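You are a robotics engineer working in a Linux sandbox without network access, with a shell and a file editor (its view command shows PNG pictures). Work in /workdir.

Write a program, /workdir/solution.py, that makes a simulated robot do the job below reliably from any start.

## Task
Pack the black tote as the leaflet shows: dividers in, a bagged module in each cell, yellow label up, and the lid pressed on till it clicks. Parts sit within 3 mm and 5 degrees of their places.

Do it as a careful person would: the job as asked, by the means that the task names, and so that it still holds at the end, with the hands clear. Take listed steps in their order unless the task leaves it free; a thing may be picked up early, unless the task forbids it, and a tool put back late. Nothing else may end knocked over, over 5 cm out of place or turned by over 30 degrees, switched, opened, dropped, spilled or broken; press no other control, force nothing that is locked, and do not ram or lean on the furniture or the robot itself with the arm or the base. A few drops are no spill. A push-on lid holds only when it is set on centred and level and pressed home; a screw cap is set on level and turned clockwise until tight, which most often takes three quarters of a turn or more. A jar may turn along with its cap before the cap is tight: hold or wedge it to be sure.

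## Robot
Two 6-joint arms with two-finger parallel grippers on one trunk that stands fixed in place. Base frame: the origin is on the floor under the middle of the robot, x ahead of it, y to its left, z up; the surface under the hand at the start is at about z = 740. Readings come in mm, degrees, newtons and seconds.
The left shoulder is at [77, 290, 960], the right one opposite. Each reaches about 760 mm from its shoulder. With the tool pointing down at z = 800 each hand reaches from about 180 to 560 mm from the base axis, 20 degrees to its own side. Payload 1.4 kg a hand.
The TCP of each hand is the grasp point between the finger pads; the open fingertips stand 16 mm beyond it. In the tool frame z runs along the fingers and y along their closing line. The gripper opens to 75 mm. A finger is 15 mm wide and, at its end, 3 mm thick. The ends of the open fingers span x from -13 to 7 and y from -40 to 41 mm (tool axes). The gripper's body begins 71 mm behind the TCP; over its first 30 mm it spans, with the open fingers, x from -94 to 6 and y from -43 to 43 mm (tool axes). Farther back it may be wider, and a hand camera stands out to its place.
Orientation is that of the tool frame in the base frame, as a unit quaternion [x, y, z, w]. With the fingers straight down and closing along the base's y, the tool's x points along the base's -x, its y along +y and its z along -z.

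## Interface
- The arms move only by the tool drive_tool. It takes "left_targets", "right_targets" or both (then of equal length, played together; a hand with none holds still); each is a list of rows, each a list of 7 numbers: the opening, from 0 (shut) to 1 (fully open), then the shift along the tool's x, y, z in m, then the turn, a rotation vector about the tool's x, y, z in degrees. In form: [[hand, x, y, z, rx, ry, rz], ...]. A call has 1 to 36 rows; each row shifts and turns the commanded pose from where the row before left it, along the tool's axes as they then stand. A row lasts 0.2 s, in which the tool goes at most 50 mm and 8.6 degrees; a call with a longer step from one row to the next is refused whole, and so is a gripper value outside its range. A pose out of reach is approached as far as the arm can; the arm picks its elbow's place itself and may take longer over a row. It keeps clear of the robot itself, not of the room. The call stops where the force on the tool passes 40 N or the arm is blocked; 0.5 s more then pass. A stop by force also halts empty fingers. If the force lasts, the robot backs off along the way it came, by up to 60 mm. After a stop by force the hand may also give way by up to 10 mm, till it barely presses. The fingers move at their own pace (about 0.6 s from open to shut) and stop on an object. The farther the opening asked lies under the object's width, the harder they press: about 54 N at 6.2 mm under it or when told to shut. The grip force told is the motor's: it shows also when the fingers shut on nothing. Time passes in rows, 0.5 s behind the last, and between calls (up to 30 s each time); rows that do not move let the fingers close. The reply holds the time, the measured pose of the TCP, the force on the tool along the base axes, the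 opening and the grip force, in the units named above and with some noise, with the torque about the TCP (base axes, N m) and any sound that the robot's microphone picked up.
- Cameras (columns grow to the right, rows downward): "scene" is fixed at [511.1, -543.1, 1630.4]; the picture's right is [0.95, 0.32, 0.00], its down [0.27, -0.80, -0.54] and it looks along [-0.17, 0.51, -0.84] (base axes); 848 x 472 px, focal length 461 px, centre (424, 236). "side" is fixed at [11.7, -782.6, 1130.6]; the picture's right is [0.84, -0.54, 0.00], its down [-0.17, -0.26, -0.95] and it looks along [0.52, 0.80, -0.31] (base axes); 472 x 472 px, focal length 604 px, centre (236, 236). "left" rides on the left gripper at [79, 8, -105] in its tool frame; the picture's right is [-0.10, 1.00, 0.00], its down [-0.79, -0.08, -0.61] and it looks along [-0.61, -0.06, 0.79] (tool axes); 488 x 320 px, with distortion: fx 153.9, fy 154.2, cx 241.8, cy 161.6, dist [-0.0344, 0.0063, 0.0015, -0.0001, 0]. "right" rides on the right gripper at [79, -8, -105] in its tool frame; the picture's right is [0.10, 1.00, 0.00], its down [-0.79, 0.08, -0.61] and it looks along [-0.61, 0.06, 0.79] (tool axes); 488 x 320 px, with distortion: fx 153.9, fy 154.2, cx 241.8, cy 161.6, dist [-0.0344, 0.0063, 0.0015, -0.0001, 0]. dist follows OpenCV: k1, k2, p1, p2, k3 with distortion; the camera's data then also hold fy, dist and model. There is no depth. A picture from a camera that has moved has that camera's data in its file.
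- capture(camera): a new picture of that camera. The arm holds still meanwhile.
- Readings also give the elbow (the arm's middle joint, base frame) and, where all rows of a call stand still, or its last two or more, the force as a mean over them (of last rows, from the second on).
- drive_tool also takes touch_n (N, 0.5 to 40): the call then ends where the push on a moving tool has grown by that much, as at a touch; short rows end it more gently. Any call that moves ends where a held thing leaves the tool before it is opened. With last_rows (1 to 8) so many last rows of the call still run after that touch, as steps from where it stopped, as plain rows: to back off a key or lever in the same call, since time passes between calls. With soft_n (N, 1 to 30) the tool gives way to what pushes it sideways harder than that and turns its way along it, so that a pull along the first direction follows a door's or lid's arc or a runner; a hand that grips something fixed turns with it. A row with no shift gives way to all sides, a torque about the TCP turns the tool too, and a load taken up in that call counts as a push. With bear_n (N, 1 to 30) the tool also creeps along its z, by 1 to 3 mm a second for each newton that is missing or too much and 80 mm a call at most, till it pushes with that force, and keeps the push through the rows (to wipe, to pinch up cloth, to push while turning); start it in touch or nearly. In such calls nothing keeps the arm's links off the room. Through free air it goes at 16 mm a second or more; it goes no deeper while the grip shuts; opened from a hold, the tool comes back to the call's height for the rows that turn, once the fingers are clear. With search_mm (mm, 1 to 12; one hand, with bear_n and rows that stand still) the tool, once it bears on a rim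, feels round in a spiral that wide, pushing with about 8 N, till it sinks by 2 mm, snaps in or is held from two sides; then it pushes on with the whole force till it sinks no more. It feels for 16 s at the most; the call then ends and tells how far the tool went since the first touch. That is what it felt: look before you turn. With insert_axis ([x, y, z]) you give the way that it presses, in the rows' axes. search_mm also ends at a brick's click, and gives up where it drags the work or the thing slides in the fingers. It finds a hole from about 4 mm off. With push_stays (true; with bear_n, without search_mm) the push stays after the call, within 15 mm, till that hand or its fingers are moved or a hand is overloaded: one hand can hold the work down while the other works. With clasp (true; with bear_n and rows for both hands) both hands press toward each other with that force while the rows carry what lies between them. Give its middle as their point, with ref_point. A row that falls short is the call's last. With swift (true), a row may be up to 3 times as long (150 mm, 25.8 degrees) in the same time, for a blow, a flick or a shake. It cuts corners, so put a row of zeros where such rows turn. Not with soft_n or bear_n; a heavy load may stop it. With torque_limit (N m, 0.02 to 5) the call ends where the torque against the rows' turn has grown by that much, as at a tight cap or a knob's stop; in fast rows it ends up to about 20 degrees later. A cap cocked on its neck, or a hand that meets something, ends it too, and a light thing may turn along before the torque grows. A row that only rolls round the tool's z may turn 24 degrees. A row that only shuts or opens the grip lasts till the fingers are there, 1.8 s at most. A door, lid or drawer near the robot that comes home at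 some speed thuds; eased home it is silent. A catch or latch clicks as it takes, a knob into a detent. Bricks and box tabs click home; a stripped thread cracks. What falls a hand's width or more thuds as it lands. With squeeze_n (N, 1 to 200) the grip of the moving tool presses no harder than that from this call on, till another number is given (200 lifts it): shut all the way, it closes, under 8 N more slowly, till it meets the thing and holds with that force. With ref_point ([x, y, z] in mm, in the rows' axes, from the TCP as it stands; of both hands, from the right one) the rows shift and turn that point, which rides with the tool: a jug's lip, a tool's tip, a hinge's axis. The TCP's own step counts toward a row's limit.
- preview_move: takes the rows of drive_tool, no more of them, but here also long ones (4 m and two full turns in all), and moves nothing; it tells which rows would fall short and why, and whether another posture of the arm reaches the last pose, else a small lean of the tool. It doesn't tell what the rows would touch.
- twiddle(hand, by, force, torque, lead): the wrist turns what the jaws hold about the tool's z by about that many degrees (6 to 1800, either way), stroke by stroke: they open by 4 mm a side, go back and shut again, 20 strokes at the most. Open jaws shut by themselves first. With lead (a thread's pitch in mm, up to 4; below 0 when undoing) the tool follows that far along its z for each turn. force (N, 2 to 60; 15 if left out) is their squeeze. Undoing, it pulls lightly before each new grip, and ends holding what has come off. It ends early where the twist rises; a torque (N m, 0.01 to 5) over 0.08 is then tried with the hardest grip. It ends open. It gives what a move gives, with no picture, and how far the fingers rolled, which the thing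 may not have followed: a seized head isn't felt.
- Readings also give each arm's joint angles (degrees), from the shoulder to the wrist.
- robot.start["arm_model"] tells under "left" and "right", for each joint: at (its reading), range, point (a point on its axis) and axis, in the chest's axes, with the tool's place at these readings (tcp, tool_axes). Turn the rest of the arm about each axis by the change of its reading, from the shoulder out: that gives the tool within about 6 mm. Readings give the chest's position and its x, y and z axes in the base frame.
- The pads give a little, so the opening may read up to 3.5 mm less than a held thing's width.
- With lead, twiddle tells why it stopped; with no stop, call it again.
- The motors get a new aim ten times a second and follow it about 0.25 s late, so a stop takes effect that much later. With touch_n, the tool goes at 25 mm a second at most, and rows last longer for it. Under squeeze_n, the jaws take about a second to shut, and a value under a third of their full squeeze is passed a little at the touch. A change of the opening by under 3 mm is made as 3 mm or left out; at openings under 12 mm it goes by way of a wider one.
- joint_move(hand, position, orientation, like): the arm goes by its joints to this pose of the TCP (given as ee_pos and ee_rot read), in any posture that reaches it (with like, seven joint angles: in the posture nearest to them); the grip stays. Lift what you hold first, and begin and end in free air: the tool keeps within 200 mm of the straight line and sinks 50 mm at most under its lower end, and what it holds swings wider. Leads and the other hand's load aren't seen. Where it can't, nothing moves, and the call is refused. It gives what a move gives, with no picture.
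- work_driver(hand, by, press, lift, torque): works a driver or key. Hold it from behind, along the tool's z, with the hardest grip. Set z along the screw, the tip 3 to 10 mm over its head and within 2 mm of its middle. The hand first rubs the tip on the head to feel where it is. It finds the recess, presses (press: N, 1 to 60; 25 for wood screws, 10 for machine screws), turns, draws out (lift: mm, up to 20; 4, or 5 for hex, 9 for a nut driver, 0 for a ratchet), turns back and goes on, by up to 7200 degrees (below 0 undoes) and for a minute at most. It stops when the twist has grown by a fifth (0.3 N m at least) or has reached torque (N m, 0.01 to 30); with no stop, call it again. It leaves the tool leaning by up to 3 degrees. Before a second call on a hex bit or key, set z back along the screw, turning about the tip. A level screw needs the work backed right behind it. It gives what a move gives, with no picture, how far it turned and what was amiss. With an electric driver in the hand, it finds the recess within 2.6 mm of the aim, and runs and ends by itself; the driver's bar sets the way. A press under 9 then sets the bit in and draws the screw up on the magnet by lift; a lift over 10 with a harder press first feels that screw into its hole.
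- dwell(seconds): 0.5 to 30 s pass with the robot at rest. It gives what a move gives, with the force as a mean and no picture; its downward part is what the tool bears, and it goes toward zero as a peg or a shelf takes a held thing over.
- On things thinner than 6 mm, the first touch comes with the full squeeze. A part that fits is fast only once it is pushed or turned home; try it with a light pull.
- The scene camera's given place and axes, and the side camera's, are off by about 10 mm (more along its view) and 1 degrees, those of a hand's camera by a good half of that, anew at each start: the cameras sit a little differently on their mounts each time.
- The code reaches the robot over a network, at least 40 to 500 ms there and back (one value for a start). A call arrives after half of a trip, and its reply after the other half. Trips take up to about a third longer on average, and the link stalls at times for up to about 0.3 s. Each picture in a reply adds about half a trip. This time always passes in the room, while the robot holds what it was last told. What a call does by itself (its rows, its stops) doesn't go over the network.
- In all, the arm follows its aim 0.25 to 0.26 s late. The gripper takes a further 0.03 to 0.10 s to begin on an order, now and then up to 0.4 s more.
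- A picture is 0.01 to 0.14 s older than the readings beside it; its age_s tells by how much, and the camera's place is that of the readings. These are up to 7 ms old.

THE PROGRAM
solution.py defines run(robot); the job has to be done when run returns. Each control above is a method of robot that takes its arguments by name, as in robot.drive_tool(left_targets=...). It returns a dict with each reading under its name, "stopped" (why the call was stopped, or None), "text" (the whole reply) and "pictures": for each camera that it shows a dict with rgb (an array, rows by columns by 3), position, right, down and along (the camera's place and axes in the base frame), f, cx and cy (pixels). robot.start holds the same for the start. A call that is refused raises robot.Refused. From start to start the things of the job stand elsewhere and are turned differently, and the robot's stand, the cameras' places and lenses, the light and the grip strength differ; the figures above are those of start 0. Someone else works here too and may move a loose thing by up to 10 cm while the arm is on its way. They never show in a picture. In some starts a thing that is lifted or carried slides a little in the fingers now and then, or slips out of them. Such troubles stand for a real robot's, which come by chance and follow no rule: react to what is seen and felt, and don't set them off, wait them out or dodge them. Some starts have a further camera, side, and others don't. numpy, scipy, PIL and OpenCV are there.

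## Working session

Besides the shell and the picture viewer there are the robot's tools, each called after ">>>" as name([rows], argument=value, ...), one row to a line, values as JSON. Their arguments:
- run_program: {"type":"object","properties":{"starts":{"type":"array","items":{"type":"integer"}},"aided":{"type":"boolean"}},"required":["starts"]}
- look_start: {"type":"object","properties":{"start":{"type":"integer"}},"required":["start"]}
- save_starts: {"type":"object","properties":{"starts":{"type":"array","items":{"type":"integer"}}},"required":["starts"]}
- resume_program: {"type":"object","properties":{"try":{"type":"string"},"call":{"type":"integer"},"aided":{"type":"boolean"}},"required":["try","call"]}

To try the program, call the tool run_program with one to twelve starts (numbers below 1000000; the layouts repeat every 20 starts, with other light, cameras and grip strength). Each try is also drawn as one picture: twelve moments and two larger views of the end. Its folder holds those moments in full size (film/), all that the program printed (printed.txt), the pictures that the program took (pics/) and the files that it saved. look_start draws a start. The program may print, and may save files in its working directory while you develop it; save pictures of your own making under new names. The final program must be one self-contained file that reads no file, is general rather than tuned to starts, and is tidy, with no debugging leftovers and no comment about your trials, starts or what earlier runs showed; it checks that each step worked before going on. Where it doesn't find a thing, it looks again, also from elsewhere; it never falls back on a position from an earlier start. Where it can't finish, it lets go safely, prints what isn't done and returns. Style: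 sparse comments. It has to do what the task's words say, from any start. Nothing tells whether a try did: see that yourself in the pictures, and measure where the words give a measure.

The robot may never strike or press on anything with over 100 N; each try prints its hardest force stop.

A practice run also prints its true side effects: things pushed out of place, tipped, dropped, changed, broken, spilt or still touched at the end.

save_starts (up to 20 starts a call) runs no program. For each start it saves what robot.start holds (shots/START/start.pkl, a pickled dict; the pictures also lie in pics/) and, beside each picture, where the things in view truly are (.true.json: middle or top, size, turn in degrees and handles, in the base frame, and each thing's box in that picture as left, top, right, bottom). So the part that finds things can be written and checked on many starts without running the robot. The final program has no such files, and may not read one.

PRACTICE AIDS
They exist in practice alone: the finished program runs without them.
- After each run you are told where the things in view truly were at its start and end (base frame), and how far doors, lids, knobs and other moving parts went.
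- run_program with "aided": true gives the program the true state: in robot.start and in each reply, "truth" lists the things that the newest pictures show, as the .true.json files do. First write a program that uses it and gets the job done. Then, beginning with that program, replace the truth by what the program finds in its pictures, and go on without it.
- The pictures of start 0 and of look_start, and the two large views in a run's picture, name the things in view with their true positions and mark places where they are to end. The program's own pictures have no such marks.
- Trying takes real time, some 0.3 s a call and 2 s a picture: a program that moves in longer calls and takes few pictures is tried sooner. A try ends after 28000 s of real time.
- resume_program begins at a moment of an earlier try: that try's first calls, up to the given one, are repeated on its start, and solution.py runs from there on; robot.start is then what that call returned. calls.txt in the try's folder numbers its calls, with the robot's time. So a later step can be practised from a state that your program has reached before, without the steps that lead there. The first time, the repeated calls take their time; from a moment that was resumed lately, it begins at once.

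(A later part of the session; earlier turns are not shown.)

```bash
cd /workdir && cat src/a_head.py src/b_kinematics.py src/c_shapes.py src/c_things.py src/f_arm.py
```

```text
"""Packs the transit tote: short divider, three long dividers, eight bagged modules, lid."""
import collections
import contextlib
import functools
import itertools
import re

import cv2
import numpy as np
from scipy.spatial import ConvexHull
from scipy.spatial.transform import Rotation

TABLE = 740.0
SIDE = {'left': 1, 'right': -1}


# ---------------------------------------------------------------- poses (4 x 4, mm and degrees)

def pose(p=(0, 0, 0), rot=(0, 0, 0)):
    T = np.eye(4)
    T[:3, :3] = rot if np.ndim(rot) == 2 else Rotation.from_rotvec(rot, degrees=True).as_matrix()
    T[:3, 3] = p
    return T


def shift(x=0.0, y=0.0, z=0.0):
    return pose((x, y, z))


def turn(x=0.0, y=0.0, z=0.0):
    return pose(rot=(x, y, z))


def inv(T):
    return pose(-T[:3, :3].T @ T[:3, 3], T[:3, :3].T)


def apply(T, points):
    return np.asarray(points, float) @ T[:3, :3].T + T[:3, 3]


def twist(T):
    """Shift and rotation vector of a pose, as six numbers."""
    return np.r_[T[:3, 3], Rotation.from_matrix(T[:3, :3]).as_rotvec(degrees=True)]


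def lever(T):
    """Turns a small twist of a frame into that of one fixed at T in it."""
    back, arm = T[:3, :3].T, np.radians(np.cross(np.eye(3), T[:3, 3]).T)
    return np.block([[back, back @ arm], [0 * back, back]])


def yaw_of(T):
    return np.degrees(np.arctan2(T[1, 0], T[0, 0]))


def unit(v):
    return v / np.maximum(np.linalg.norm(v, axis=-1, keepdims=True), 1e-9)


def raised(T, z):
    return shift(z=z - T[2, 3]) @ T


def squared(T):
    """The pose turned about its origin till its steepest axis is upright."""
    axis = np.abs(T[2, :3]).argmax()
    normal = T[:3, axis] * np.sign(T[2, axis])
    return pose(T[:3, 3], turn(*np.degrees(np.cross(normal, (0, 0, 1))))[:3, :3] @ T[:3, :3])


def cheapest(option):
    return option[0]


DOWN = turn(y=180)



def camera_pose(picture):
    axes = np.array([picture['right'], picture['down'], picture['along']]).T
    return pose(picture['position'], Rotation.from_matrix(axes).as_matrix())


# ---------------------------------------------------------------- arm geometry

LOW = np.array([-148.0, -88, 31, -88, 2, -118])  # the elbow is kept from going straight
HIGH = np.array([173.0, 118, 175, 88, 178, 118])
UPPER_ARM, FOREARM, BEND = 264.0, np.hypot(245, 60), np.degrees(np.arctan2(60, 245))


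def forward(side, q):
    """The tool's pose at these joint angles, and its twist for one degree of each joint."""
    points = np.array([[60, 0, 960], [80, 0, 960], [80, 0, 1224], [325, 0, 1284], [325, 0, 1210], [325, 0, 1210.0]])
    points[:, 1] = 300 * side
    axes = np.array([[0, 0, -side], [0, 1, 0], [0, 1, 0], [0, 1, 0], [side, 0, 0], [0, 0, side]], float)
    chain = np.eye(4)
    for j, angle in enumerate(q - np.array([0, 0, 90, 90, 90, 0])):
        step = shift(*points[j]) @ turn(*axes[j] * angle) @ shift(*-points[j])
        points[j], axes[j] = apply(chain, points[j]), chain[:3, :3] @ axes[j]
        chain = chain @ step
    T = chain @ shift(281, 300 * side, 1043.7) @ DOWN
    moves = np.radians(np.cross(axes, T[:3, 3] - points))
    return T, np.hstack([moves @ T[:3, :3], axes @ T[:3, :3]]).T


def inverse(side, T):
    """Joint angles for one or many poses. Beyond the arm's length the elbow's angle goes on falling."""
    x, y, z = T[..., :3, 0], T[..., :3, 1], T[..., :3, 2]
    wrist = T[..., :3, 3] - 44 * x - 166.3 * z - [60, 300 * side, 960]
    heading = np.arctan2(wrist[..., 1], wrist[..., 0])
    out = np.stack([np.cos(heading), np.sin(heading), 0 * heading], -1)
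    tilt = np.arctan2((z * out).sum(-1), -z[..., 2])
    u = (wrist * out).sum(-1) - 20 - 74 * np.sin(tilt)
    w = wrist[..., 2] + 74 * np.cos(tilt)
    cosine = (u * u + w * w - UPPER_ARM ** 2 - FOREARM ** 2) / (2 * UPPER_ARM * FOREARM)
    elbow = np.arccos(np.clip(cosine, -1, 1))
    shoulder = np.arctan2(u, w) - np.arctan2(FOREARM * np.sin(elbow), UPPER_ARM + FOREARM * np.cos(elbow))
    axis = out * np.cos(tilt)[..., None] + np.sin(tilt)[..., None] * [0, 0, 1]
    q = np.degrees(np.stack([-side * heading, shoulder, elbow - np.maximum(cosine - 1, 0), np.pi - tilt - shoulder - elbow,
                             side * np.arcsin(np.cross(out, z)[..., 2]),
                             side * np.arctan2(-(y * axis).sum(-1), -(x * axis).sum(-1))], -1))
    return q + [0, 0, BEND, -BEND, 90, 0]


def leeway_of(q):
    """Degrees left to the nearest joint limit."""
    return np.minimum(q - LOW, HIGH - q).min(-1)

# ---------------------------------------------------------------- shapes

class Solid:
    """A convex body of one colour. Its outline is fitted to pictures unless it is only in the way."""

    def __init__(self, points, colour, outline=True, opaque=True):
        hull = ConvexHull(points)
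        self.colour, self.outline, self.opaque = colour, outline, opaque
        self.points = hull.points[hull.vertices]
        self.middle = self.points.mean(0)
        self.radius = np.linalg.norm(self.points - self.middle, axis=1).max()
        self.planes, face = np.unique(hull.equations.round(5) + 0.0, axis=0, return_inverse=True)
        face = face.ravel()
        edges = [(*np.delete(corners, k), face[i], face[j])
                 for i, corners in enumerate(hull.simplices)
                 for k, j in enumerate(hull.neighbors[i]) if face[i] < face[j]]
        edges = np.array(edges)
        self.ends, self.faces = hull.points[edges[:, :2]], edges[:, 2:]

    def silhouette(self, eye):
        front = self.planes[:, :3] @ eye + self.planes[:, 3] > 0
        return self.ends[front[self.faces[:, 0]] != front[self.faces[:, 1]]]

    def facing(self, eye):
        """Whether a flat solid on a body's face is seen from outside, and not edge on."""
        axis = np.ptp(self.points, axis=0).argmin()
        return unit(eye - self.middle)[axis] * np.sign(self.middle[axis]) > 0.25

    def cone(self, eye):
        """A ray can meet it only if it gets this far toward its middle."""
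        clear = np.sum((self.middle - eye) ** 2) - self.radius ** 2
        return np.sqrt(clear) if clear > 0 else -np.inf

    def depth(self, eye, rays):
        """How far along each ray it is entered; infinite where it is missed."""
        gap = self.planes[:, :3] @ eye + self.planes[:, 3]
        rate = rays @ self.planes[:, :3].T
        t = -gap / np.where(np.abs(rate) < 1e-9, 1e-9, rate)
        near = np.where(rate < 0, t, -np.inf).max(1)
        far = np.where(rate >= 0, t, np.inf).min(1)
        return np.where((near < far) & (far > 0), np.maximum(near, 0), np.inf)

    def distance(self, points):
        return (points @ self.planes[:, :3].T + self.planes[:, 3]).max(-1)


def corners(xs, ys, zs):
    xs, ys, zs = [(-v, v) if np.isscalar(v) else v for v in (xs, ys, zs)]
    return np.array(list(itertools.product(xs, ys, zs)), float)


def box(xs, ys, zs, colour, **options):
    return Solid(corners(xs, ys, zs), colour, **options)


def rounded_box(x, y, zs, radius, colour, **options):
    angles = np.radians([0, 30, 60, 90])
    return Solid(np.vstack([corners(x - radius * (1 - np.cos(a)), y - radius * (1 - np.sin(a)), zs) for a in angles]), colour, **options)


class Thing:
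    """Solids at a place in the room, or in the frame of a parent: a holder, the tote or a hand."""

    def __init__(self, name='', solids=(), parent=None, place=np.eye(4), leeway=(1, 1, 0, 0, 0, 0.6)):
        self.name, self.solids, self.parent, self.place = name, solids, parent, place
        self.leeway = np.array(leeway, float)

    @property
    def T(self):
        return self.place if self.parent is None else self.parent.T @ self.place

    def nudge(self, step):
        self.place = self.place @ pose(step[:3], step[3:])


def clearance(points, things):
    gaps = [100]
    for thing in things:
        local = apply(inv(thing.T), points)
        gaps += [solid.distance(local).min() for solid in thing.solids if solid.opaque]
    return min(gaps)


def moved(solids, T):
    return [Solid(apply(T, s.points), s.colour, s.outline, s.opaque) for s in solids]


def card(length):
    points = np.vstack([corners(length / 2, 1.5, (22, 52)), corners(length / 2 - 3.5, 1.5, (0,))])
    return [Solid(points, 'card'), box(length / 2, 1.5, (51.99, 52.05), 'card top')]


def bagged_module(radius=4.3):
    cut = 0.29 * radius
    insets = [*itertools.permutations((0, radius, radius)), *itertools.permutations((cut, cut, radius))]
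    points = np.vstack([corners(39 - a, 10.5 - b, (c, 58 - c)) for a, b, c in set(insets)])
    labels = [box(21.9, 5.35, (57.99, 58.05), 'label')] + [box(22, (10.49 * s, 10.55 * s), (38.8, 51.4), 'label') for s in (1, -1)]
    return [Solid(points, 'bag')] + labels


@functools.lru_cache(64)
def finger_pair(gap):
    # z, thickness, back edge's x, inner face's y
    sections = [(16, 2.6, -3.2, 0), (4.6, 5.3, -13, -0.2), (-8.8, 7.4, -25.4, 0.5), (-42.8, 21.3, -57.5, 3), (-52, 24, -94, 3), (-68, 27, -94, 3)]
    solids = []
    for side in (1, -1):
        rings = [corners((back, 6.7), side * (gap / 2 + np.array([inner, thick])), (z,)) for z, thick, back, inner in sections]
        solids += [Solid(np.vstack(pair), 'finger', outline=k < 3) for k, pair in enumerate(zip(rings, rings[1:]))]
    return solids


# Origins lie in the middle of the underside, with x along the length.
FLOOR, CARD_TOP, RIB_TOP, RIM = TABLE + np.array([7, 59, 62, 71])
TOTE = ([rounded_box(92.3, 63.3, (18, 70.6), 3.8, 'black', opaque=False), box(42.4, (63.49, 63.55), (33, 49), 'label')]
        + [box((89.5 * s, 92.2 * s), 60.5, (3, 70.5), 'black', outline=False) for s in (1, -1)]
        + [box(89.5, (60.5 * s, 63.2 * s), (3, 70.5), 'black', outline=False) for s in (1, -1)]
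        + [box(89.5, 60.5, (3, 6.5), 'black', outline=False)])
NEST = [box(108.2, 79, (0, 3), 'grey')]
LID = [box(96, 67, (0, 12), 'blue'), box(30, 6, (12, 37), 'blue', outline=False)]
CARD_HOLDER = [box(70, 74, (0, 6), 'grey')] + [box((36 * s, 50 * s), 62, (6, 22), 'grey', outline=False) for s in (1, -1)]
BAG_HOLDER = [box(101, 101, (0, 5), 'black')] + [box(95, (y - 14, y + 14), (5, 15), 'black', outline=False) for y in (-81, -27, 27, 81)]
MODULE = bagged_module()
PALM = [box((-94, 9), 52, (-105, -62), 'finger'), box((-80, -8), 36, (-200, -100), 'finger')]
CAMERA = [box((62, 98), 26, (-125, -88), 'finger')]
SURROUNDINGS = [box(900, 900, (-100, 0), ''), box(500, (-700, -510), (0, 900), ''),
                Solid(np.vstack([corners((110, 400), 330, (0,)), corners((205, 400), 330, (265,))]), '')]


# ---------------------------------------------------------------- arms

class Offsets:
    """What the joints truly have beyond their readings."""

    def __init__(self):
        self.place = np.zeros(6)

    def nudge(self, step):
        self.place = self.place + step


class Arm:
    """Moves a tool to true poses, by way of what has been learnt of its readings' errors."""

    SAG = np.array([1.6, 1.6, 1.6, 0.4, 0.4, 0.4])
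    PLAY = np.array([0.4, 0.4, 0.3, 0.08, 0.08, 0.08])

    def __init__(self, robot, hand, belief):
        self.robot, self.hand, self.side, self.belief = robot, hand, SIDE[hand], belief
        self.offsets, self.sag, self.camera = Offsets(), Thing(), Thing(parent=self)
        self.fingers = Thing('fingers', parent=self)
        self.nominal = shift(60, 300 * self.side, 960)
        self.shoulder, self.slack = Thing(place=self.nominal), np.zeros(6)
        self.opening, self.held, self.width, self.other, self.clicked = 1.0, None, 0, None, False
        belief.add(self.shoulder, [7, 5, 6, 0.5, 1.4, 0.5])
        belief.add(self.offsets, [1.0, 1.5, 1.0, 2.3, 1.6, 2.6])
        belief.add(self.sag, self.SAG)
        belief.add(self.camera, [4, 4, 6, 0.5, 0.5, 0.5])
        self.q = self.angles(robot.start)
        self.note(robot.start)
        self.aimed = self.read
        self.mount = self.camera.place = inv(self.read) @ camera_pose(robot.start['pictures'][hand])
        self.gains = white_balance(robot.start['pictures'][hand])

    def angles(self, reply):
        return np.delete(reply[self.hand + '_joint angles'], 2)

    def note(self, reply):
        self.reply = reply
        self.read = pose(reply[self.hand + '_ee_pos'], Rotation.from_quat(reply[self.hand + '_ee_rot']).as_matrix())
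        self.gap = reply[self.hand + '_finger_gap']
        self.force = np.array(reply[self.hand + '_force'])
        travel = np.linalg.norm(self.angles(reply) - self.q)
        self.slack[0] = np.clip(self.slack[0] - (self.angles(reply) - self.q)[0], -0.11, 0.11)
        self.q = self.angles(reply)
        if travel > 0.15:
            kept = np.exp(-travel / 120)
            self.sag.place = pose(*(kept * twist(self.sag.place)).reshape(2, 3))
            self.belief.fade(self.sag, kept, np.hypot(self.SAG * np.sqrt(1 - kept ** 2), self.PLAY))
        self.bare, self.solved = inv(forward(self.side, self.q)[0]), None
        self.fingers.solids = finger_pair(self.gap)

    @property
    def T(self):
        if self.solved is not self.offsets.place:
            self.solved = self.offsets.place
            self.chain, self.jacobian = forward(self.side, self.q + self.solved + self.slack)
        return self.shoulder.place @ inv(self.nominal) @ self.read @ self.bare @ self.chain @ self.sag.place

    def joints_for(self, T):
        T = self.nominal @ inv(self.shoulder.place) @ T @ inv(self.sag.place)
        return inverse(self.side, T) - self.offsets.place - self.slack

    def margin(self, T):
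        return leeway_of(self.joints_for(T))

    def lowest(self, T):
        """The height of the lowest corner of the hand and of what it holds."""
        points = [solid.points for solid in self.fingers.solids + CAMERA + PALM]
        if self.held:
            points.append(apply(self.held.place, self.held.solids[0].points))
        return apply(T, np.vstack(points))[:, 2].min()

    def reading_for(self, T):
        return self.read @ self.bare @ forward(self.side, self.joints_for(T))[0]

    def drive(self, poses, gain=(0.4, 0.4, 0.2), **options):
        """Plays these readings as rows. Tells why the arm stopped early, if it did.

        Friction leaves the arm a little off its aim; the gain is the share of that which the next move makes up for.
        """
        steps = [twist(inv(a) @ b) for a, b in zip([self.aimed, *poses], poses)]
        rows = [[float(v) for v in (self.opening, *step[:3] / 1000, *step[3:])] for step in steps]
        elbow = self.q[2]
        for first in range(0, len(rows), 36):
            reply = self.robot.drive_tool(**{self.hand + '_targets': rows[first:first + 36]}, **options)
            self.note(reply)
            self.clicked |= bool(re.search('heard:.*(snap|click)', reply['text']))
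            stop = reply['stopped'] or 'out of reach' in reply['text']
            if stop:
                break
        # to and from a stretched arm, the hand takes longer to get where it is read
        if min(elbow, self.q[2]) < 50 and abs(elbow - self.q[2]) > 5:
            self.rest(1)
        end = self.read if stop else poses[-1]
        self.aimed = shift(*gain * (self.read - end)[:3, 3]) @ end @ turn(*gain[0] * twist(inv(end) @ self.read)[3:])
        return stop

    @property
    def behind(self):
        """How far the hand is kept above its aim."""
        return self.read[2, 3] - self.aimed[2, 3]

    def drawn_in(self, reading, margin):
        """A reading, moved toward the shoulder to keep the joints from their limits; where that is no help, the wrist gives."""
        heading = np.radians(-self.side * inverse(self.side, reading)[0])
        options = np.repeat(reading[None], 200, 0)
        options[:, :2, 3] -= np.arange(200)[:, None] * [np.cos(heading), np.sin(heading)]
        q = inverse(self.side, options)
        best = q[np.argmax(np.minimum(leeway_of(q), margin) - 0.05 * np.arange(200))]
        return forward(self.side, np.clip(best, LOW + margin, HIGH - margin))[0]

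    def path(self, goals, step, least):
        """Straight lines for the grasp point, as far as the joints allow; nothing dips while the wrist turns."""
        poses = [self.aimed]
        for goal in goals:
            start, end = poses[-1], self.drawn_in(self.reading_for(goal), least)
            q0, q1 = inverse(self.side, start), inverse(self.side, end)
            a, b = forward(self.side, q0)[0], forward(self.side, q1)[0]
            floor, margin = min(self.lowest(start), self.lowest(end)), np.clip(min(leeway_of(q0), leeway_of(q1)) - 1, least, 9)
            count = 1
            for _ in range(12):
                line = []
                for s in np.arange(1, count + 1) / count:
                    slip = (1 - s) * twist(inv(a) @ start)[3:] + s * twist(inv(b) @ end)[3:]
                    T = forward(self.side, q0 + s * (q1 - q0))[0] @ turn(*slip)
                    T[:3, 3] = (1 - s) * start[:3, 3] + s * end[:3, 3]
                    line.append(self.drawn_in(shift(z=max(0, floor - self.lowest(T))) @ T, margin))
                moves = np.array([twist(inv(u) @ v) for u, v in zip([start, *line], line)])
                excess = (np.linalg.norm(moves.reshape(-1, 2, 3), axis=2) / [step, min(8, step / 3)]).max()
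                if excess <= 1:
                    break
                count = min(int(count * excess) + 1, 150)
            poses += line
        return poses[1:]

    def go(self, *goals, step=40, rest=0, margin=0.5, **options):
        poses = self.path(goals, step, margin)
        return self.drive(poses + poses[-1:] * max(rest, len(poses) > 4), **options)

    def settle(self, goal, within):
        """Takes out what friction has left of the way to a pose, without leaning on anything. Gives the distance left."""
        pushed = 0
        for _ in range(5):
            miss = twist(inv(self.T) @ goal)
            pushed += max(0, miss[2])
            if np.linalg.norm(miss * [1, 1, 0.6, 1.5, 1.5, 1.5]) < within or pushed > 25 or self.go(goal, step=20, gain=(0.6, 0.6, 0.6)):
                break
        return np.linalg.norm((self.T - goal)[:3, 3])

    def grip(self, gap, **options):
        self.opening = gap / 75
        self.drive([self.aimed] * 2, gain=(0, 0, 0), **options)

    @property
    def grip_now(self):
        return Grip(inv(self.held.place), self.width)

    def holds(self, width):
        return abs(self.gap - width + 0.8) < 1.7 + 0.03 * width

    def picture(self):
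        return self.masked(View(self.robot.capture(camera=self.hand)['pictures'][self.hand], self.camera))

    def rest(self, seconds=0.5):
        """Lets both arms come to rest, and takes their readings."""
        reply = self.robot.dwell(seconds=seconds)
        self.note(reply)
        self.other.note(reply)

    def masked(self, view):
        view.hidden = {key: np.zeros(view.rgb.shape[:2], np.float32) for key in (False, True)}
        view.hide(PALM, self.T, 3, in_hand=True)
        view.hide(self.fingers.solids, self.T, 2)
        view.hide(self.other.fingers.solids + PALM + CAMERA, self.other.T, 3, in_hand=True)
        if self.held:
            view.hide(self.held.solids, self.held.T, 4)
        return view

    def find_fingers(self, views):
        """Learns from the fingers' outline, before any backgrounds, how the camera sits on the hand."""
        self.camera.place = self.mount
        across, axes = np.arange(-12, 12.1, 2), self.camera.T[:3, :3]
        shifts = corners(across, across, np.arange(-27, 27.1, 3)) @ axes.T
        best = best_shift([self.masked(view) for view in views], self.fingers, [self.fingers], shifts, 1.5)[1]
        self.camera.place = self.mount @ shift(*-best @ axes)
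        self.belief.add(self.camera, [2, 2, 4, 0.5, 0.5, 0.5])
        found = self.belief.fit([(self.masked(view), self.fingers) for view in views], [self.fingers])
        log('fingers', tuple(found[self.fingers]), twist(inv(self.mount) @ self.camera.place))  # dev
        return share(found[self.fingers]) > 0.55
```

```bash
cd /workdir && cat src/e_belief.py src/g_scene.py
```

```text
# ---------------------------------------------------------------- estimation

class Belief:
    """One covariance over all that is estimated: six numbers for each member, along its own axes."""

    def __init__(self):
        self.members, self.cov = [], np.zeros((0, 0))

    def columns(self, *members):
        return np.concatenate([6 * self.members.index(member) + np.arange(6) for member in members])

    def add(self, member, sigma):
        if member not in self.members:
            self.members.append(member)
            self.cov = np.pad(self.cov, (0, 6))
        self.fade(member, 0.0, sigma)

    def drop(self, member):
        own = self.columns(member)
        self.cov = np.delete(np.delete(self.cov, own, 0), own, 1)
        self.members.remove(member)

    def fade(self, member, kept, sigma):
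        own = self.columns(member)
        self.cov[own] *= kept
        self.cov[:, own] *= kept
        self.cov[own, own] += np.square(sigma)

    def save(self):
        return list(self.members), [member.place for member in self.members], self.cov.copy()

    def restore(self, saved):
        self.members, self.cov = list(saved[0]), saved[2].copy()
        for member, place in zip(*saved[:2]):
            member.place = place

    def spread(self, thing):
        """The thing's twist along its own axes for each estimated number."""
        rates = np.zeros((6, len(self.cov)))
        if isinstance(thing, Arm):
            from_shoulder = lever(inv(thing.shoulder.place) @ thing.T)
            rates[:, self.columns(thing.sag, thing.offsets, thing.shoulder)] = np.hstack([np.eye(6), thing.jacobian, from_shoulder])
        elif thing is not None:
            rates = lever(thing.place) @ self.spread(thing.parent)
            if thing in self.members:
                rates[:, self.columns(thing)] = np.eye(6)
        return rates

    def motion(self, view, thing, points):
        """Where a thing's points lie before a camera, and how they move with each estimated number."""
        to_camera = inv(view.T) @ thing.T
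        local = apply(to_camera, points)
        rates = lever(inv(to_camera)) @ self.spread(thing) - self.spread(view.camera)
        return local, rates[:3] + np.radians(np.cross(local[:, None], np.eye(3))) @ rates[3:]

    def misses(self, view, thing, points, normals, target):
        """Pixels from an outline to the edges, and their rates for each estimated number."""
        to_camera = inv(view.T) @ thing.T
        local = apply(to_camera, points)
        slope = (normals[:, None] @ view.slopes(local))[:, 0]
        rates = lever(inv(to_camera)) @ self.spread(thing) - self.spread(view.camera)
        return ((target - view.pixels(local)) * normals).sum(1), np.hstack([slope, np.radians(np.cross(local, slope))]) @ rates

    def align(self, view, things, step=3.5):
        """Where the picture is too unsure for the edge fit, tries out the three ways in which it is most so."""
        outlines = [outline(view, thing, things, 5.0) for thing in things]
        moves = [self.motion(view, thing, marks[0]) for thing, marks in zip(things, outlines)]
        local, rates, _, normals, colours = map(np.concatenate, (*zip(*moves), *zip(*outlines)))
        if len(local) < 20:
            return
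        values, vectors = np.linalg.eigh(self.cov)
        root = vectors * np.sqrt(np.maximum(values, 0))
        _, pixels, ways = np.linalg.svd((view.slopes(local) @ rates).reshape(-1, len(root)) @ root, full_matrices=False)
        pixels, ways = pixels[:3] / np.sqrt(len(local)), root @ ways[:3].T
        if pixels[0] < step:
            return
        counts = np.minimum(3.2 * pixels / step, [15, 10, 5]).astype(int)
        guesses = corners(*[np.arange(-n, n + 1) * max(step / size, 3.2 / (n + 1)) for n, size in zip(counts, pixels)])
        score = []
        for some in np.array_split(guesses, len(guesses) // 500 + 1):
            uv = view.pixels(local + np.moveaxis(rates @ ways @ some.T, 2, 0))
            score.extend((contrast(view, uv, 5 * normals, colours) * ~view.covered(uv)).mean(1) - 0.004 * (some ** 2).sum(1))
        trust = (counts > 0) / (1 + (0.7 * step / pixels) ** 2)
        log('align', pixels, guesses[np.argmax(score)], max(score), len(local))  # dev
        self.nudge(ways @ (trust * guesses[np.argmax(score)]))
        self.cov = self.cov - ways * trust @ ways.T

    def nudge(self, step):
        for member, own in zip(self.members, step.reshape(-1, 6)):
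            member.nudge(own)

    def fit(self, pairs, things):
        """Corrects all members till, for each pair of a view and a thing, the outline lies on the picture's edges.

        Gives for each thing, and for each view of the room, how many points of outline were met and how many are in view.
        """
        saved, one = self.save(), np.eye(len(self.cov))
        step, normal, reaches, tally = np.zeros(len(one)), 0 * one, {}, {}
        for _ in range(7):
            marks = {}
            for pair in pairs:
                view, thing = pair
                points, normals, colours = outline(view, thing, things)
                if len(points) < 4:
                    tally.pop(pair, None)
                    continue
                uv = view.project(apply(thing.T, points))
                if pair in reaches:
                    reaches[pair] = max(2, int(0.65 * reaches[pair]))
                else:
                    rates = self.misses(view, thing, points, normals, uv)[1]
                    reaches[pair] = int(np.clip(3 + 2.5 * np.sqrt((rates @ self.cov * rates).sum(1).mean()), 3, 22))
                # the models are true to some tenths of a millimetre, which shows close to the camera
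                blur = np.hypot(0.45, 0.25 * view.focal[0] / np.linalg.norm(apply(thing.T, points) - view.T[:3, 3], axis=1))
                offset, weight = find_edges(view, thing, uv, normals, colours, max(reaches[pair], int(3 * blur.mean())))
                marks[pair] = points, normals, uv + offset[:, None] * normals, weight, blur, (colours != 'card top') | (weight > 0.3)
            for tightness in (0.5, 0.25, 0.15):
                normal, pull = 0 * one, np.zeros(len(one))
                for pair, (points, normals, target, weight, blur, counted) in marks.items():
                    miss, rates = self.misses(*pair, points, normals, target)
                    scale = np.maximum(blur, tightness * reaches[pair])
                    trust = weight / (1 + (miss / scale) ** 2) ** 2 / (4 * scale * blur) / (1 + weight.sum() / 80)
                    normal += rates.T @ (rates * trust[:, None])
                    pull += rates.T @ (trust * miss)
                    tally[pair] = int(((weight > 0.3) & (np.abs(miss) < 2.4 * blur)).sum()), int(counted.sum())
                step = self.cov @ np.linalg.solve(one + normal @ self.cov, pull + normal @ step)
                self.restore(saved)
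                self.nudge(step)
            pairs = list(marks)
            if all(reaches[pair] == 2 for pair in pairs):
                break
        self.cov = np.linalg.solve(one + self.cov @ normal, self.cov)
        self.cov = (self.cov + self.cov.T) / 2
        found = collections.defaultdict(lambda: np.zeros(2, int))
        for (view, thing), counts in tally.items():
            found[thing] += counts
            if not isinstance(thing.parent, Arm):
                found[view] += counts
        return found


def share(found):
    return found[0] / max(found[1], 12)


# ---------------------------------------------------------------- what is where

STANDING, LEANING, LOOSE = (1, 1, 0.2, 0.4, 0.1, 0.8), (1, 1, 0.2, 2.5, 0.1, 0.6), (1, 1, 1, 1, 1, 1)


class Part(Thing):
    """A thing to be packed: how deep, where along it and how hard it is gripped, how far it may drop into its seat, and its play there."""

    def __init__(self, name, solids, size, depth, offsets, squeeze, drop, play, **where):
        super().__init__(name, solids, **where)
        self.size, self.play = np.array(size, float), np.array(play, float)
        self.length, self.thickness, self.height = size
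        self.depth, self.offsets, self.squeeze, self.drop = depth, offsets, squeeze, drop
        self.colour, self.middle = solids[0].colour, shift(z=self.height / 2)
        self.slots, self.last_seen = np.zeros((0, 3)), None

    @property
    def centre(self):
        return (self.T @ self.middle)[:3, 3]


class Scene:
    def __init__(self, robot):
        self.belief = Belief()
        self.arms = [Arm(robot, hand, self.belief) for hand in SIDE]
        self.arms[0].other, self.arms[1].other = self.arms[::-1]
        self.nest = Thing('nest', NEST, leeway=np.zeros(6))
        self.tote = Thing('tote', TOTE, self.nest)
        self.lid = Part('lid', LID, (192, 12, 37), 20, (0,), 200, 0, (1, 1, 0.5, 0.5, 0.3, 1))
        self.card_holder, self.bag_holder = Thing('divider holder', CARD_HOLDER), Thing('bag holder', BAG_HOLDER)
        self.short, *self.longs = [
            Part(name, card(length), (length, 3, 52), 18, (0, -28, 28, -45, 45, -62, 62)[:count], 200, 2, (0.8, 0.4, 0.2, 0.5, 0.1, 0.25),
                 parent=self.card_holder, place=shift(0, y - 0.2, 6) @ turn(x=lean), leeway=LEANING)
            for name, length, count, y, lean in [('short divider', 119, 5, -54, 3.7)] + [('long divider', 177, 7, y, -3) for y in (-18, 18, 54)]]
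        self.short.slots = corners((-31, 0, 31), (0,), (36, 44))
        for part in self.longs:
            part.slots = corners((0,), (0,), (6, 12, 18))
        self.modules = [Part('module', MODULE, (78, 21, 58), 12, (0, -13, 13, -25, 25), 40, 21, (1.5, 1.5, 0.2, 0.4, 0.2, 2),
                             parent=self.bag_holder, place=shift(x, y, 5), leeway=STANDING)
                        for x in (-52, 52) for y in (-81, -27, 27, 81)]
        self.all = [self.nest, self.tote, self.lid, self.card_holder, self.short, *self.longs, self.bag_holder, *self.modules]
        self.colours = {self.lid: 'blue', self.nest: 'black', self.card_holder: 'card', self.bag_holder: 'bag'}

    @property
    def known(self):
        return [thing for thing in self.all if thing in self.belief.members]

    @property
    def top(self):
        """The height of the highest thing on the table."""
        standing = [thing for thing in self.known if not isinstance(thing.parent, Arm)]
        return max([RIM] + [apply(thing.T, solid.points)[:, 2].max() for thing in standing for solid in thing.solids[:2]])

    @property
    def surroundings(self):
        """The table, the leaflet behind the tote and the rack beside it."""
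        return Thing(solids=SURROUNDINGS, place=shift(*self.nest.T[:3, 3]))

    def contents(self, base):
        inside = [thing for thing in self.all if thing.parent is base]
        return inside + [thing for holder in inside for thing in self.contents(holder)]

    def filled(self, part, place):
        """Whether a part like this one is known to be at a place."""
        return any(other.name == part.name and np.linalg.norm(other.centre - (place @ part.middle)[:3, 3]) < 10 for other in self.known)

    def put(self, thing, parent, place, sigma):
        thing.parent, thing.place = parent, place
        self.belief.add(thing, sigma)

    def lodge(self, part, parent, place, leeway, doubt=1.0):
        if isinstance(part.parent, Arm):
            part.parent.held = None
        part.leeway, part.last_seen = np.array(leeway, float), None
        self.put(part, parent, place, doubt * part.leeway)

    def take(self, part, arm, grasp, width):
        """The fingers have shut on a part: it lies flat between them, and is free to slide along them."""
        slip = twist(inv(arm.T) @ part.T @ grasp) * [1, 0, 1, 0, 1, 0]
        across = np.abs(grasp[:3, 1]) > 0.7
        self.lodge(part, arm, pose(slip[:3], slip[3:]) @ inv(grasp), np.r_[np.where(across, 0.1, 2), np.where(across, 2, 0.3)])
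        arm.held, arm.width = part, width

    def lose(self, part):
        self.lodge(part, None, part.T, LOOSE)
        part.last_seen = part.centre[:2]
        self.belief.drop(part)

    def forget(self, thing):
        for member in {thing, *self.contents(thing)} & set(self.belief.members):
            self.belief.drop(member)

    def fit(self, views, fitted, others=None):
        fingers = [view.camera.parent.fingers for view in views]
        things = list(dict.fromkeys(fingers + fitted + (self.known if others is None else others)))
        return self.belief.fit([*zip(views, fingers), *itertools.product(views, fitted)], things)

    def correct(self, views):
        for view in views if self.known else ():
            self.belief.align(view, self.known)
        return self.belief.save(), self.fit(views, self.known)

    def read(self, views):
        """Corrects all known things by these pictures, except those that they do not bear out."""
        for thing in self.known:
            self.belief.fade(thing, 1.0, 0.15 * thing.leeway)
        start = self.belief.save()
        prior, found = self.correct(views)
        doubtful = [view for view in views if found[view][1] > 20 and share(found[view]) < 0.6]
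        if doubtful:
            first = self.belief.save()
            self.belief.restore(start)
            for view in doubtful:
                self.belief.fade(view.camera.parent.sag, 1.0, 4 * Arm.SAG)
            wider, again = self.correct(views)
            log('doubt', *[(tuple(found[view]), tuple(again[view])) for view in doubtful])  # dev
            if sum(share(again[view]) - share(found[view]) for view in doubtful) > 0.1:
                prior, found = wider, again
            else:
                self.belief.restore(first)
        for part in [arm.held for arm in self.arms if arm.held]:
            unmoved, slid = self.belief.save(), self.slid(views, part, 14 if share(found[part]) > 0.4 else 36)
            if np.abs(twist(inv(part.place) @ slid)).max() > 1.5:
                before = part.place  # dev
                self.belief.restore(prior)
                self.put(part, part.parent, slid, part.leeway)
                wider, again = self.belief.save(), self.fit(views, self.known)
                met, shown = again[part] - found[part]
                if min(met, 2 * met - shown) > 7 + 0.07 * found[part][1]:
                    log('slid', twist(inv(before) @ part.place), tuple(found[part]), tuple(again[part]))  # dev
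                    prior, found = wider, again
                else:
                    self.belief.restore(unmoved)
        sound = [thing for thing in self.known if share(found[thing]) > 0.3]
        if any(found[thing][0] > 5 for thing in self.known if thing not in sound):
            self.belief.restore(prior)
            found.update(self.fit(views, sound))
        return found

    def slid(self, views, part, span):
        """The place between the fingers that suits a held part best."""
        place, axes, guesses = part.place, part.parent.T[:3, :3], []
        steps = np.arange(-span, span + 0.1, 1 if span < 20 else 1.5)
        for angle in (0, *[sign * size for size in (2, 4, 7, 10, 14, 18, 22, 27, 32, 38, 44, 50) if size < 2 * span for sign in (1, -1)]):
            part.place = turn(y=angle) @ place
            score, best = best_shift(views, part, self.known, corners(steps, (0,), steps) @ axes.T, 1.5)
            guesses.append((score - 0.001 * abs(angle), shift(*best @ axes) @ part.place))
        part.place = place
        return max(guesses, key=lambda guess: guess[0])[1]

    def landed(self, views, part):
        """Finds a part, which may have settled anywhere in its play, near its assumed place in the tote."""
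        axes = part.T[:3, :3]
        if part in self.modules:
            shifts, doubt = corners((0,), np.arange(-4, 4.1, 0.5), (0,)), part.play
        else:
            shifts, doubt = corners((0,), (0,), np.arange(-1, 9)), np.maximum(part.play, (0, 0, 1.5, 0, 0.7, 0))
        self.put(part, self.tote, part.place @ shift(*best_shift(views, part, self.known, shifts @ axes.T, 1.5)[1] @ axes), doubt)
        return self.fit(views, self.known)

    def retrieve(self, views, part, spot, span):
        """Looks for a part that may lie in any way, in kept views from several sides. Tells whether it was found."""
        others, outcomes = self.known, []
        for view in views:
            self.belief.add(view.camera, 1.5 * Arm.SAG)
        saved = self.belief.save()
        for place in stray_poses(views, part, [self.surroundings, *others], spot, span):
            for _ in range(2):
                self.put(part, None, place, 5 * part.leeway)
                (met, shown), place = self.belief.fit([(view, part) for view in views], [part, *others])[part], part.T
                self.belief.restore(saved)
            slots = sum(np.sum(1 - view.sample(view.maps['card'], view.project(apply(place, part.slots)), 1.0)) for view in views)
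            log('lying', part.name, met, shown, slots, part.centre, part.T[2, :3])  # dev
            possible = part.centre[2] > TABLE - 4 and (part is not self.lid or place[2, 2] > 0) and not self.filled(part, place)
            if possible and met > max(50, 0.5 * shown):
                outcomes.append((shown - 2 * met - 4 * slots, place))
        for view in views:
            self.belief.drop(view.camera)
        if outcomes:
            self.lay(part, min(outcomes, key=cheapest)[1])
        return bool(outcomes)

    def lay(self, part, place):
        """Enters a loose part. One that seems to lie nearly flat on a free patch of the table does so exactly."""
        flat, points = squared(place @ part.middle) @ inv(part.middle), skin(part.solids[0], 100)[0]
        drop, upright = apply(flat, points)[:, 2].min() - TABLE, np.abs(flat[2, :3]).round()
        if np.abs(place[2, :3]).max() > 0.99 and drop < 7 and clearance(apply(shift(z=1.5 - drop) @ flat, points), self.known) > -1:
            self.lodge(part, None, shift(z=-drop) @ flat, np.r_[1 - upright, upright], 2)
        else:
            self.lodge(part, None, place, LOOSE, 2)

    def search(self, view, base, yaws=np.arange(0, 360, 7.5)):
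        """Looks for a thing, with all that stands in it, anywhere in a picture. Gives its likeliest spot, if any."""
        inside, others = self.contents(base), self.known
        group = Thing('', base.solids + [solid for thing in inside for solid in moved(thing.solids, inv(base.T) @ thing.T)], base)
        colour = self.colours[base]
        points = np.vstack([solid.points for solid in group.solids if solid.colour == colour])
        middle, radius = points.mean(0), np.sqrt(points[:, :2].var(0).sum())
        spots = patches(view, colour, TABLE + middle[2], max(40, 0.75 * radius), others, 2)
        steps, saved, guesses, outcomes = np.arange(-55, 56, 5), self.belief.save(), [], []
        for spot in spots:
            for yaw in yaws:
                base.place = shift(*spot) @ turn(z=yaw) @ shift(*-middle)
                score, best = best_shift([view], group, [group, *others], corners(steps, steps, (0,)), 5)
                guesses.append((score, shift(*best) @ base.place))
            if max(guess[0] for guess in guesses) > 0.5:
                break
        for _, place in sorted(guesses, key=lambda guess: -guess[0])[:4]:
            self.put(base, None, place, [20, 20, 0, 0, 0, 6])
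            found = self.fit([view], [group], others)[group]
            filled = overlap(view, group, [group], colour)[0]
            framed = (np.abs(view.project(apply(base.T, points)) - view.size / 2) < view.size / 2).all(1).mean()
            outcomes.append((filled * found[0] / (found[1] + 15), framed, apply(base.T, middle), self.belief.save()))
            self.belief.restore(saved)
        if not outcomes:
            return None
        score, framed, spot, state = max(outcomes, key=lambda outcome: outcome[0])
        log('search', base.name, score, framed, spot)  # dev
        if score > 0.45 and framed > 0.95:
            self.belief.restore(state)
            if base is self.nest and base.T[1, 0] < 0:
                self.put(base, None, base.place @ turn(z=180), [10, 10, 0, 0, 0, 3])
            for thing in inside:
                self.belief.add(thing, 0.7 * thing.leeway)
        return spot if score > 0.2 else None
```

```bash
cd /workdir && cat src/h_planning.py; cat dev/m_try.py; cat dev/mods.py dev/drops.py dev/rel.py
```

```text
# ---------------------------------------------------------------- grips and routes

LEANS = np.array(sorted(np.arange(-40, 40.1, 0.25), key=abs))
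TILTS = np.array([turn(x=angle) for angle in LEANS])
FLIPS = (np.eye(4), turn(z=180))
PITCHES = (-40, -30, -20, -10, 0, 10, 20, 28, 35, 43, 50, 58, 66, 74)
RELAY = 16  # the cost of a hand-over; a degree of lean at the seat costs 4


class Grip:
    """The tool's pose in a part's frame, and the width between the fingers."""

    def __init__(self, pose, width, cost=0.0):
        self.pose, self.width, self.cost = pose, width, cost
        self.opening = min(width + 21, 75)


def grips(part):
    """Ways to hold a part: by its faces from any edge or, for when it lies flat, by its edges from a face."""
    length, thickness, height = part.size
    sides = [(np.eye(4), height, part.depth, thickness, part.offsets, PITCHES, 0)]
    if part.colour != 'blue':
        few, depths = (-20, 0, 20, 35, 50), {min(part.depth, thickness - 0.4), 8 if thickness < 8 else 12}
        sides += [(turn(y=180), height, part.depth, thickness, part.offsets, few, 1)]
        sides += [(turn(y=angle), length, part.depth, thickness, (0, -12, 12), few, 1) for angle in (90, -90)]
        sides += [(turn(x=angle), thickness, depth, height, part.offsets, few, 4 - 0.2 * depth) for angle in (90, -90) for depth in depths]
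    for side, extent, depth, width, offsets, pitches, cost in sides:
        for flip, offset, pitch in itertools.product(FLIPS, offsets, pitches):
            tool = turn(y=-pitch) @ DOWN
            tip = apply(tool, [(6.7, 0, 16), (-3.2, 0, 16)])[:, 2].min()
            T = part.middle @ side @ flip @ shift(offset, 0, extent / 2 - depth - tip) @ tool
            yield Grip(T, width, cost + 3 * abs(offset) / length + 0.0015 * (pitch - 10) ** 2)


def leaned(arm, place, grasp, pivot=0.0, margin=1.5):
    """The tool's pose for a part at this place, and the least lean about the part's length that brings it in reach."""
    tilts = TILTS.copy()
    tilts[:, :3, 3] = np.reshape(pivot, (-1, 1)) * ([0, 0, 1] - TILTS[:, :3, 2])
    for count in 1, None:
        poses = place @ tilts[:count] @ grasp
        room = np.minimum(arm.margin(poses), margin)
        if room.max() == margin:
            return poses[room.argmax()], abs(LEANS[room.argmax()])
    return poses[room.argmax()], np.inf


@functools.lru_cache(64)
def hand_solids(gap):
    """The hand as it has to be kept clear, with the hollow behind each finger filled."""
    fingers = finger_pair(gap)
    backs = [np.vstack([solid.points[solid.points[:, 0] < 0] for solid in finger]) for finger in (fingers[:5], fingers[5:])]
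    return fingers + [Solid(points, '') for points in backs] + CAMERA


@functools.lru_cache(64)
def hand_points(gap, spacing=3):
    solids = hand_solids(gap) + [box((-94, 6), 50, (-101, -68), '')]
    return np.vstack([np.linspace(a, b, int(np.linalg.norm(b - a) / spacing) + 2) for solid in solids for a, b in solid.ends])


CORE = np.vstack([np.linspace((-44, 0, -240), (-44, 0, -80), 9), np.linspace((-44, 0, -80), (0, 0, 0), 5), (79, 0, -105)])


def room(scene, T, gap, but=None):
    """How far a hand at this pose is from all that stands."""
    standing = [thing for thing in scene.known if thing is not but and not isinstance(thing.parent, Arm)]
    return clearance(apply(T, hand_points(gap)), [scene.surroundings, *standing])


def meeting(giver, given, taken):
    """A pose of a part in the air at which two hands can hold it with these grips, each from its own side."""
    for one, other in (given, taken), (taken, given):
        points = apply(other.pose, hand_points(other.opening, 8))
        if clearance(points, [Thing(solids=hand_solids(one.opening) + PALM, place=one.pose)]) < 8:
            return None
    score = np.zeros(len(MEETINGS))
    for arm, grip in (giver, given), (giver.other, taken):
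        poses = MEETINGS @ grip.pose
        outward = (poses @ [0, 0, -200, 1])[:, 1] * arm.side
        margin = np.minimum(arm.margin(poses), arm.margin(poses @ shift(z=-80)) + 5)
        score += np.minimum(margin - 20, 0) + 0.3 * np.minimum(outward - 120, 0) + 3 * np.minimum(-poses[:, 2, 2] - 0.5, 0)
    return MEETINGS[score.argmax()] if score.max() > -15 else None


MEETINGS = np.array([shift(x, 0, 930) @ pose(rot=rot) for x in (290, 360) for rot in Rotation.random(3000, random_state=0).as_matrix()])


class Planner:
    """Finds the hands and grips that take one of some like parts to a seat with the least lean.

    The first hand opens by so much more than the part's width, keeps so far from all else, and shuns poses that have failed.
    """

    def __init__(self, scene, parts, seat, watcher, failed, spare, least):
        self.scene, self.parts, self.watcher, self.goal = scene, parts, watcher, scene.tote.T @ seat
        self.failed, self.spare, self.least = failed, spare, least
        self.holder = next((arm for arm in scene.arms if arm.held), None)
        self.grips = list(grips(parts[0]))
        self.pickable, self.placeable, self.meeting = map(functools.cache, (self.pickable, self.placeable, meeting))

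    def starts(self):
        """Cost, hand and grip, and part, for all that are in reach."""
        if self.holder:
            yield 0, (self.holder, self.holder.grip_now), self.holder.held
            return
        for arm, grip, part in itertools.product(self.scene.arms, self.grips, self.parts):
            upward = (part.T @ grip.pose)[2]
            if upward[2] < -0.25 and abs(upward[1]) < 0.75:
                T, lean = leaned(arm, shift(z=10) @ part.T, grip.pose, part.height / 2, 3)
                cost = grip.cost + lean * (6 if part.thickness < 8 < 9 * part.T[2, 2] else 1) + 0.3 * (arm is self.watcher)
                cost += 0.5 * (T[1, 3] * arm.side < 0) + 0.2 * (T[1, 0] * arm.side < 0) + 0.001 * np.hypot(*(T - self.goal)[:2, 3])
                cost += sum(max(0, 4 - 0.05 * np.linalg.norm((T - U) * [60, 60, 60, 1])) for other, U in self.failed if other is arm)
                if cost < 60:
                    yield cost, (arm, grip), part

    def ends(self, holds):
        """Cost, hand and grip, and half turns of the part, for all that reach the seat."""
        part, entry = self.parts[0], raised(self.goal, max(RIB_TOP, self.goal[2, 3]))
        for (arm, grip), k in itertools.product(holds, range(2)):
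            if grip.pose[2, 3] > part.height - 22 and grip.width == part.thickness:
                T, lean = leaned(arm, entry @ FLIPS[k], grip.pose, 0, 1 if arm is self.holder else 3)
                if lean < 15:
                    yield 4 * lean + 0.15 * max(0, 45 - arm.joints_for(T)[2]), (arm, grip), k

    def pickable(self, hold, part):
        arm, grip = hold
        T, least = leaned(arm, part.T, grip.pose, part.height / 2)[0], self.least - 4 * (part.thickness < 8 < grip.width)
        return arm is self.holder or all(room(self.scene, T @ shift(z=-back), min(grip.width + self.spare, 75), part) > least for back in (0, 20))

    def placeable(self, hold, k):
        (arm, grip), part = hold, self.parts[0]
        T = leaned(arm, self.goal @ shift(z=part.drop) @ FLIPS[k], grip.pose, 20)[0]
        return room(self.scene, T, grip.width + 5, part) > (-4 if arm is self.holder else 1)

    def first_sound(self, routes):
        for route in sorted(routes, key=cheapest):
            _, part, holds, k = route
            if (self.pickable(holds[0], part) and self.placeable(holds[-1], k)
                    and all(self.meeting(*given, taken[1]) is not None for given, taken in zip(holds, holds[1:]))):
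                return route
        return None

    def route(self):
        """Cost, part, the hands and grips that it passes through, and its half turns at the seat; or None."""
        starts = list(self.starts())
        ends = list(self.ends([*itertools.product(self.scene.arms, self.grips)] + [start[1] for start in starts if self.holder]))
        direct = self.first_sound(
            (first + last + 0.03 * max(0, abs(twist(inv(part.T) @ self.goal @ FLIPS[k])[5]) - 100), part, [start], k)
            for first, start, part in starts for last, end, k in ends if start == end)
        if direct and direct[0] < RELAY or self.parts[0] is self.scene.lid:
            return direct
        starts, ends = self.shortlist(starts, self.pickable), self.shortlist([(c + hold[1].cost, hold, k) for c, hold, k in ends], self.placeable)
        between = [grip for grip in self.grips if grip.pose[2, 2] > -0.4 and grip.cost < 1.7]
        routes = [direct] if direct else []
        for arm in self.scene.arms:
            routes += [(first + last + RELAY, part, [start, end], k)
                       for first, start, part in starts[arm] for last, end, k in ends[arm.other]]
            routes += [(first + last + 2 * RELAY + grip.cost, part, [start, (arm.other, grip), end], k)
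                       for first, start, part in starts[arm][:25] for last, end, k in ends[arm][:25] for grip in between]
        return self.first_sound(routes)

    def shortlist(self, options, sound):
        """For each hand, the cheapest sound option with each grip."""
        kept = {}
        for option in sorted(options, key=cheapest):
            if option[1] not in kept and sound(*option[1:]):
                kept[option[1]] = option
        return {arm: [option for hold, option in kept.items() if hold[0] is arm] for arm in self.scene.arms}


def run(robot):
    robot = Recorder(robot)
    job = resumed(robot, open('/workdir/tmp/from').read().strip()) if robot.start['t'] > 1 else Packer(robot)
    try:
        globals().get('meddle', lambda job: None)(job)
        job.pack()
    except Exception as e:
        import traceback
        print(repr(e)[:200]); log(traceback.format_exc()[-900:])
        robot.dwell(seconds=1); job.look(*job.arms); robot.capture(camera='scene')
    job.report(); job.leave(); robot.save()
"""mods.py runs: history of the true places of things in the tote, in the tote's frame"""
import sys; sys.path.insert(0,'/workdir/dev')
from lib import *
for key in sys.argv[1:]:
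    run=key.split('/')[-1]; F=Fake(run); tote=None; H={}
    for n,(c,r) in enumerate(F.L):
        tr=r.get('truth',[])
        for x in tr:
            if 'black tote' in x['name']: tote=np.array(x['centre'])
        for x in tr:
            if 'module' in x['name'] and tote is not None:
                d=np.array(x['centre'])-tote
                if abs(d[0])<60 and abs(d[1])<90 and d[2]<0.5:
                    k=(int(np.floor(d[0]/31)),int(np.sign(d[1]))); e=(d[0]-(k[0]+.5)*31, d[1]-43.5*k[1], x['yaw']%180-90)
                    h=H.setdefault(k,[])
                    if not h or np.abs(np.subtract(e,h[-1][1])).max()>1.6: h.append((n,e))
    print(run,' | '.join('%d,%d:'%k+' '.join('%s%+.1f,%+.1f%s'%('@%d '%n if len(h)>1 else '',e[0],e[1],' %+d°'%e[2] if abs(e[2])>1 else '') for n,e in h) for k,h in H.items()))
"""drops.py runs: for each module (lengthwise, lateral; base axes y, x): true offset before opening, after, and the estimates"""
import sys; sys.path.insert(0,'/workdir/dev')
from lib import *
rows=[]
for key in [a for a in sys.argv[1:] if a!='-v']:
    run=key.split('/')[-1]; F=Fake(run); TR=pickle.load(open(f'/workdir/runs/{run}/trace.pkl','rb'))
    tote=None; prev=None
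    for i,(a,b) in enumerate(zip(TR,TR[1:])):
        held=[x for x in a['things'] if x[2] and x[0]>8]
        if not held or any(x[2] for x in b['things']): continue
        k=held[0][0]; hand=held[0][2]
        def true(n):
            tr=F.L[n][1].get('truth',[]); T=[x for x in b['things'] if x[0]==k][0][1]
            m=[x for x in tr if 'module' in x['name']]; t=[x for x in tr if 'black tote' in x['name']]
            if not m or not t: return None
            x=min(m,key=lambda x:np.linalg.norm((x['centre']-T[:3,3])[:2])); return np.r_[np.array(x['centre'])-t[0]['centre'],x.get('tilt',0)]
        def est(t):
            g=lambda k:[x for x in t['things'] if x[0]==k][0]
            tt=g(1)[1]; d=apply(inv(tt)@g(k)[1],[0,0,29]); s=np.sign(tt[1,0]); return np.array([-s*d[1],s*d[0]]),g(k)[3]
        opens=[n for n in range(a['call'],b['call']) if F.L[n][0][0]=='drive_tool' and F.L[n][0][1].get(hand+'_targets',[[0]])[0][0]>0.1]
        if not opens or true(opens[0]-1) is None or true(opens[0]+1) is None or true(a['call']) is None and true(a['call']-1) is None: continue
        t0=true(a['call']) if true(a['call']) is not None else true(a['call']-1)
        t1,t2=true(opens[0]-1),true(opens[0]+1); seat=np.array([(np.floor(t2[0]/31)+.5)*31,43.5*np.sign(t2[1])])
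        j=i+2 if i+2<len(TR) and TR[i+2]['call']==b['call']+1 else i+1
        e=est(TR[j]); sg=np.sign(seat)
        row=np.r_[est(a)[0]-t0[:2],t1[:2]-seat,t2[:2]-t1[:2],t2[:2]-seat,e[0]-t2[:2],t1[2]+1,abs(seat[0])>20]; rows.append(np.r_[row[:10]*np.tile(sg,5),row[10:]])
        if '-v' in sys.argv or np.linalg.norm(row[6:8])>2.6: print(run[4:],i,hand[0],seat,'esterr',row[:2].round(1),'at release',row[2:4],'h',row[10],'tilt',t1[3],'drop',row[4:6],'end',row[6:8],'end esterr',row[8:10].round(1),e[1])
R=np.array(rows)
for nm,m in (('inner',R[:,11]==0),('outer',R[:,11]==1)):
    print(nm,m.sum(),'(outward +) esterr, at release, drop, end, end esterr\n mean',R[m,:11].mean(0),'\n std ',R[m,:11].std(0))
"""rel.py run:look ...: around a module's release"""
import sys; sys.path.insert(0,'/workdir/dev')
from lib import *
for key in sys.argv[1:]:
    run,i=key.split(':'); i=int(i); F=Fake(run); TR=pickle.load(open(f'/workdir/runs/{run}/trace.pkl','rb'))
    a,b=TR[i],TR[i+1]; k,T,h,_=[x for x in a['things'] if x[2]][0]; tote=[x for x in a['things'] if x[0]==1][0][1]
    sc,arm,v=restore(F,a); arm=[x for x in sc.arms if x.hand==h][0]
    print(key,'est centre',apply(T,[0,0,29])-tote[:3,3],'up',np.degrees(T[:2,2]),'yaw',round(yaw_of(T)%180-90,1),'tcp in part',twist(inv(T)@arm.T@DOWN))
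    for n in range(a['call']-2,b['call']):
        (name,kw),r=F.L[n]
        if h+'_ee_pos' not in r: continue
        m=[x for x in r['truth'] if 'module' in x['name']]; t=[x['centre'] for x in r['truth'] if 'black tote' in x['name']]
        x=min(m,key=lambda x:np.linalg.norm((x['centre']-T[:3,3])[:2]))
        print('  ',n,name[:5],r['t'],r[h+'_ee_pos'],r[h+'_force'],r[h+'_finger_gap'],x['centre'],x['yaw'],x['tilt'],t)
```

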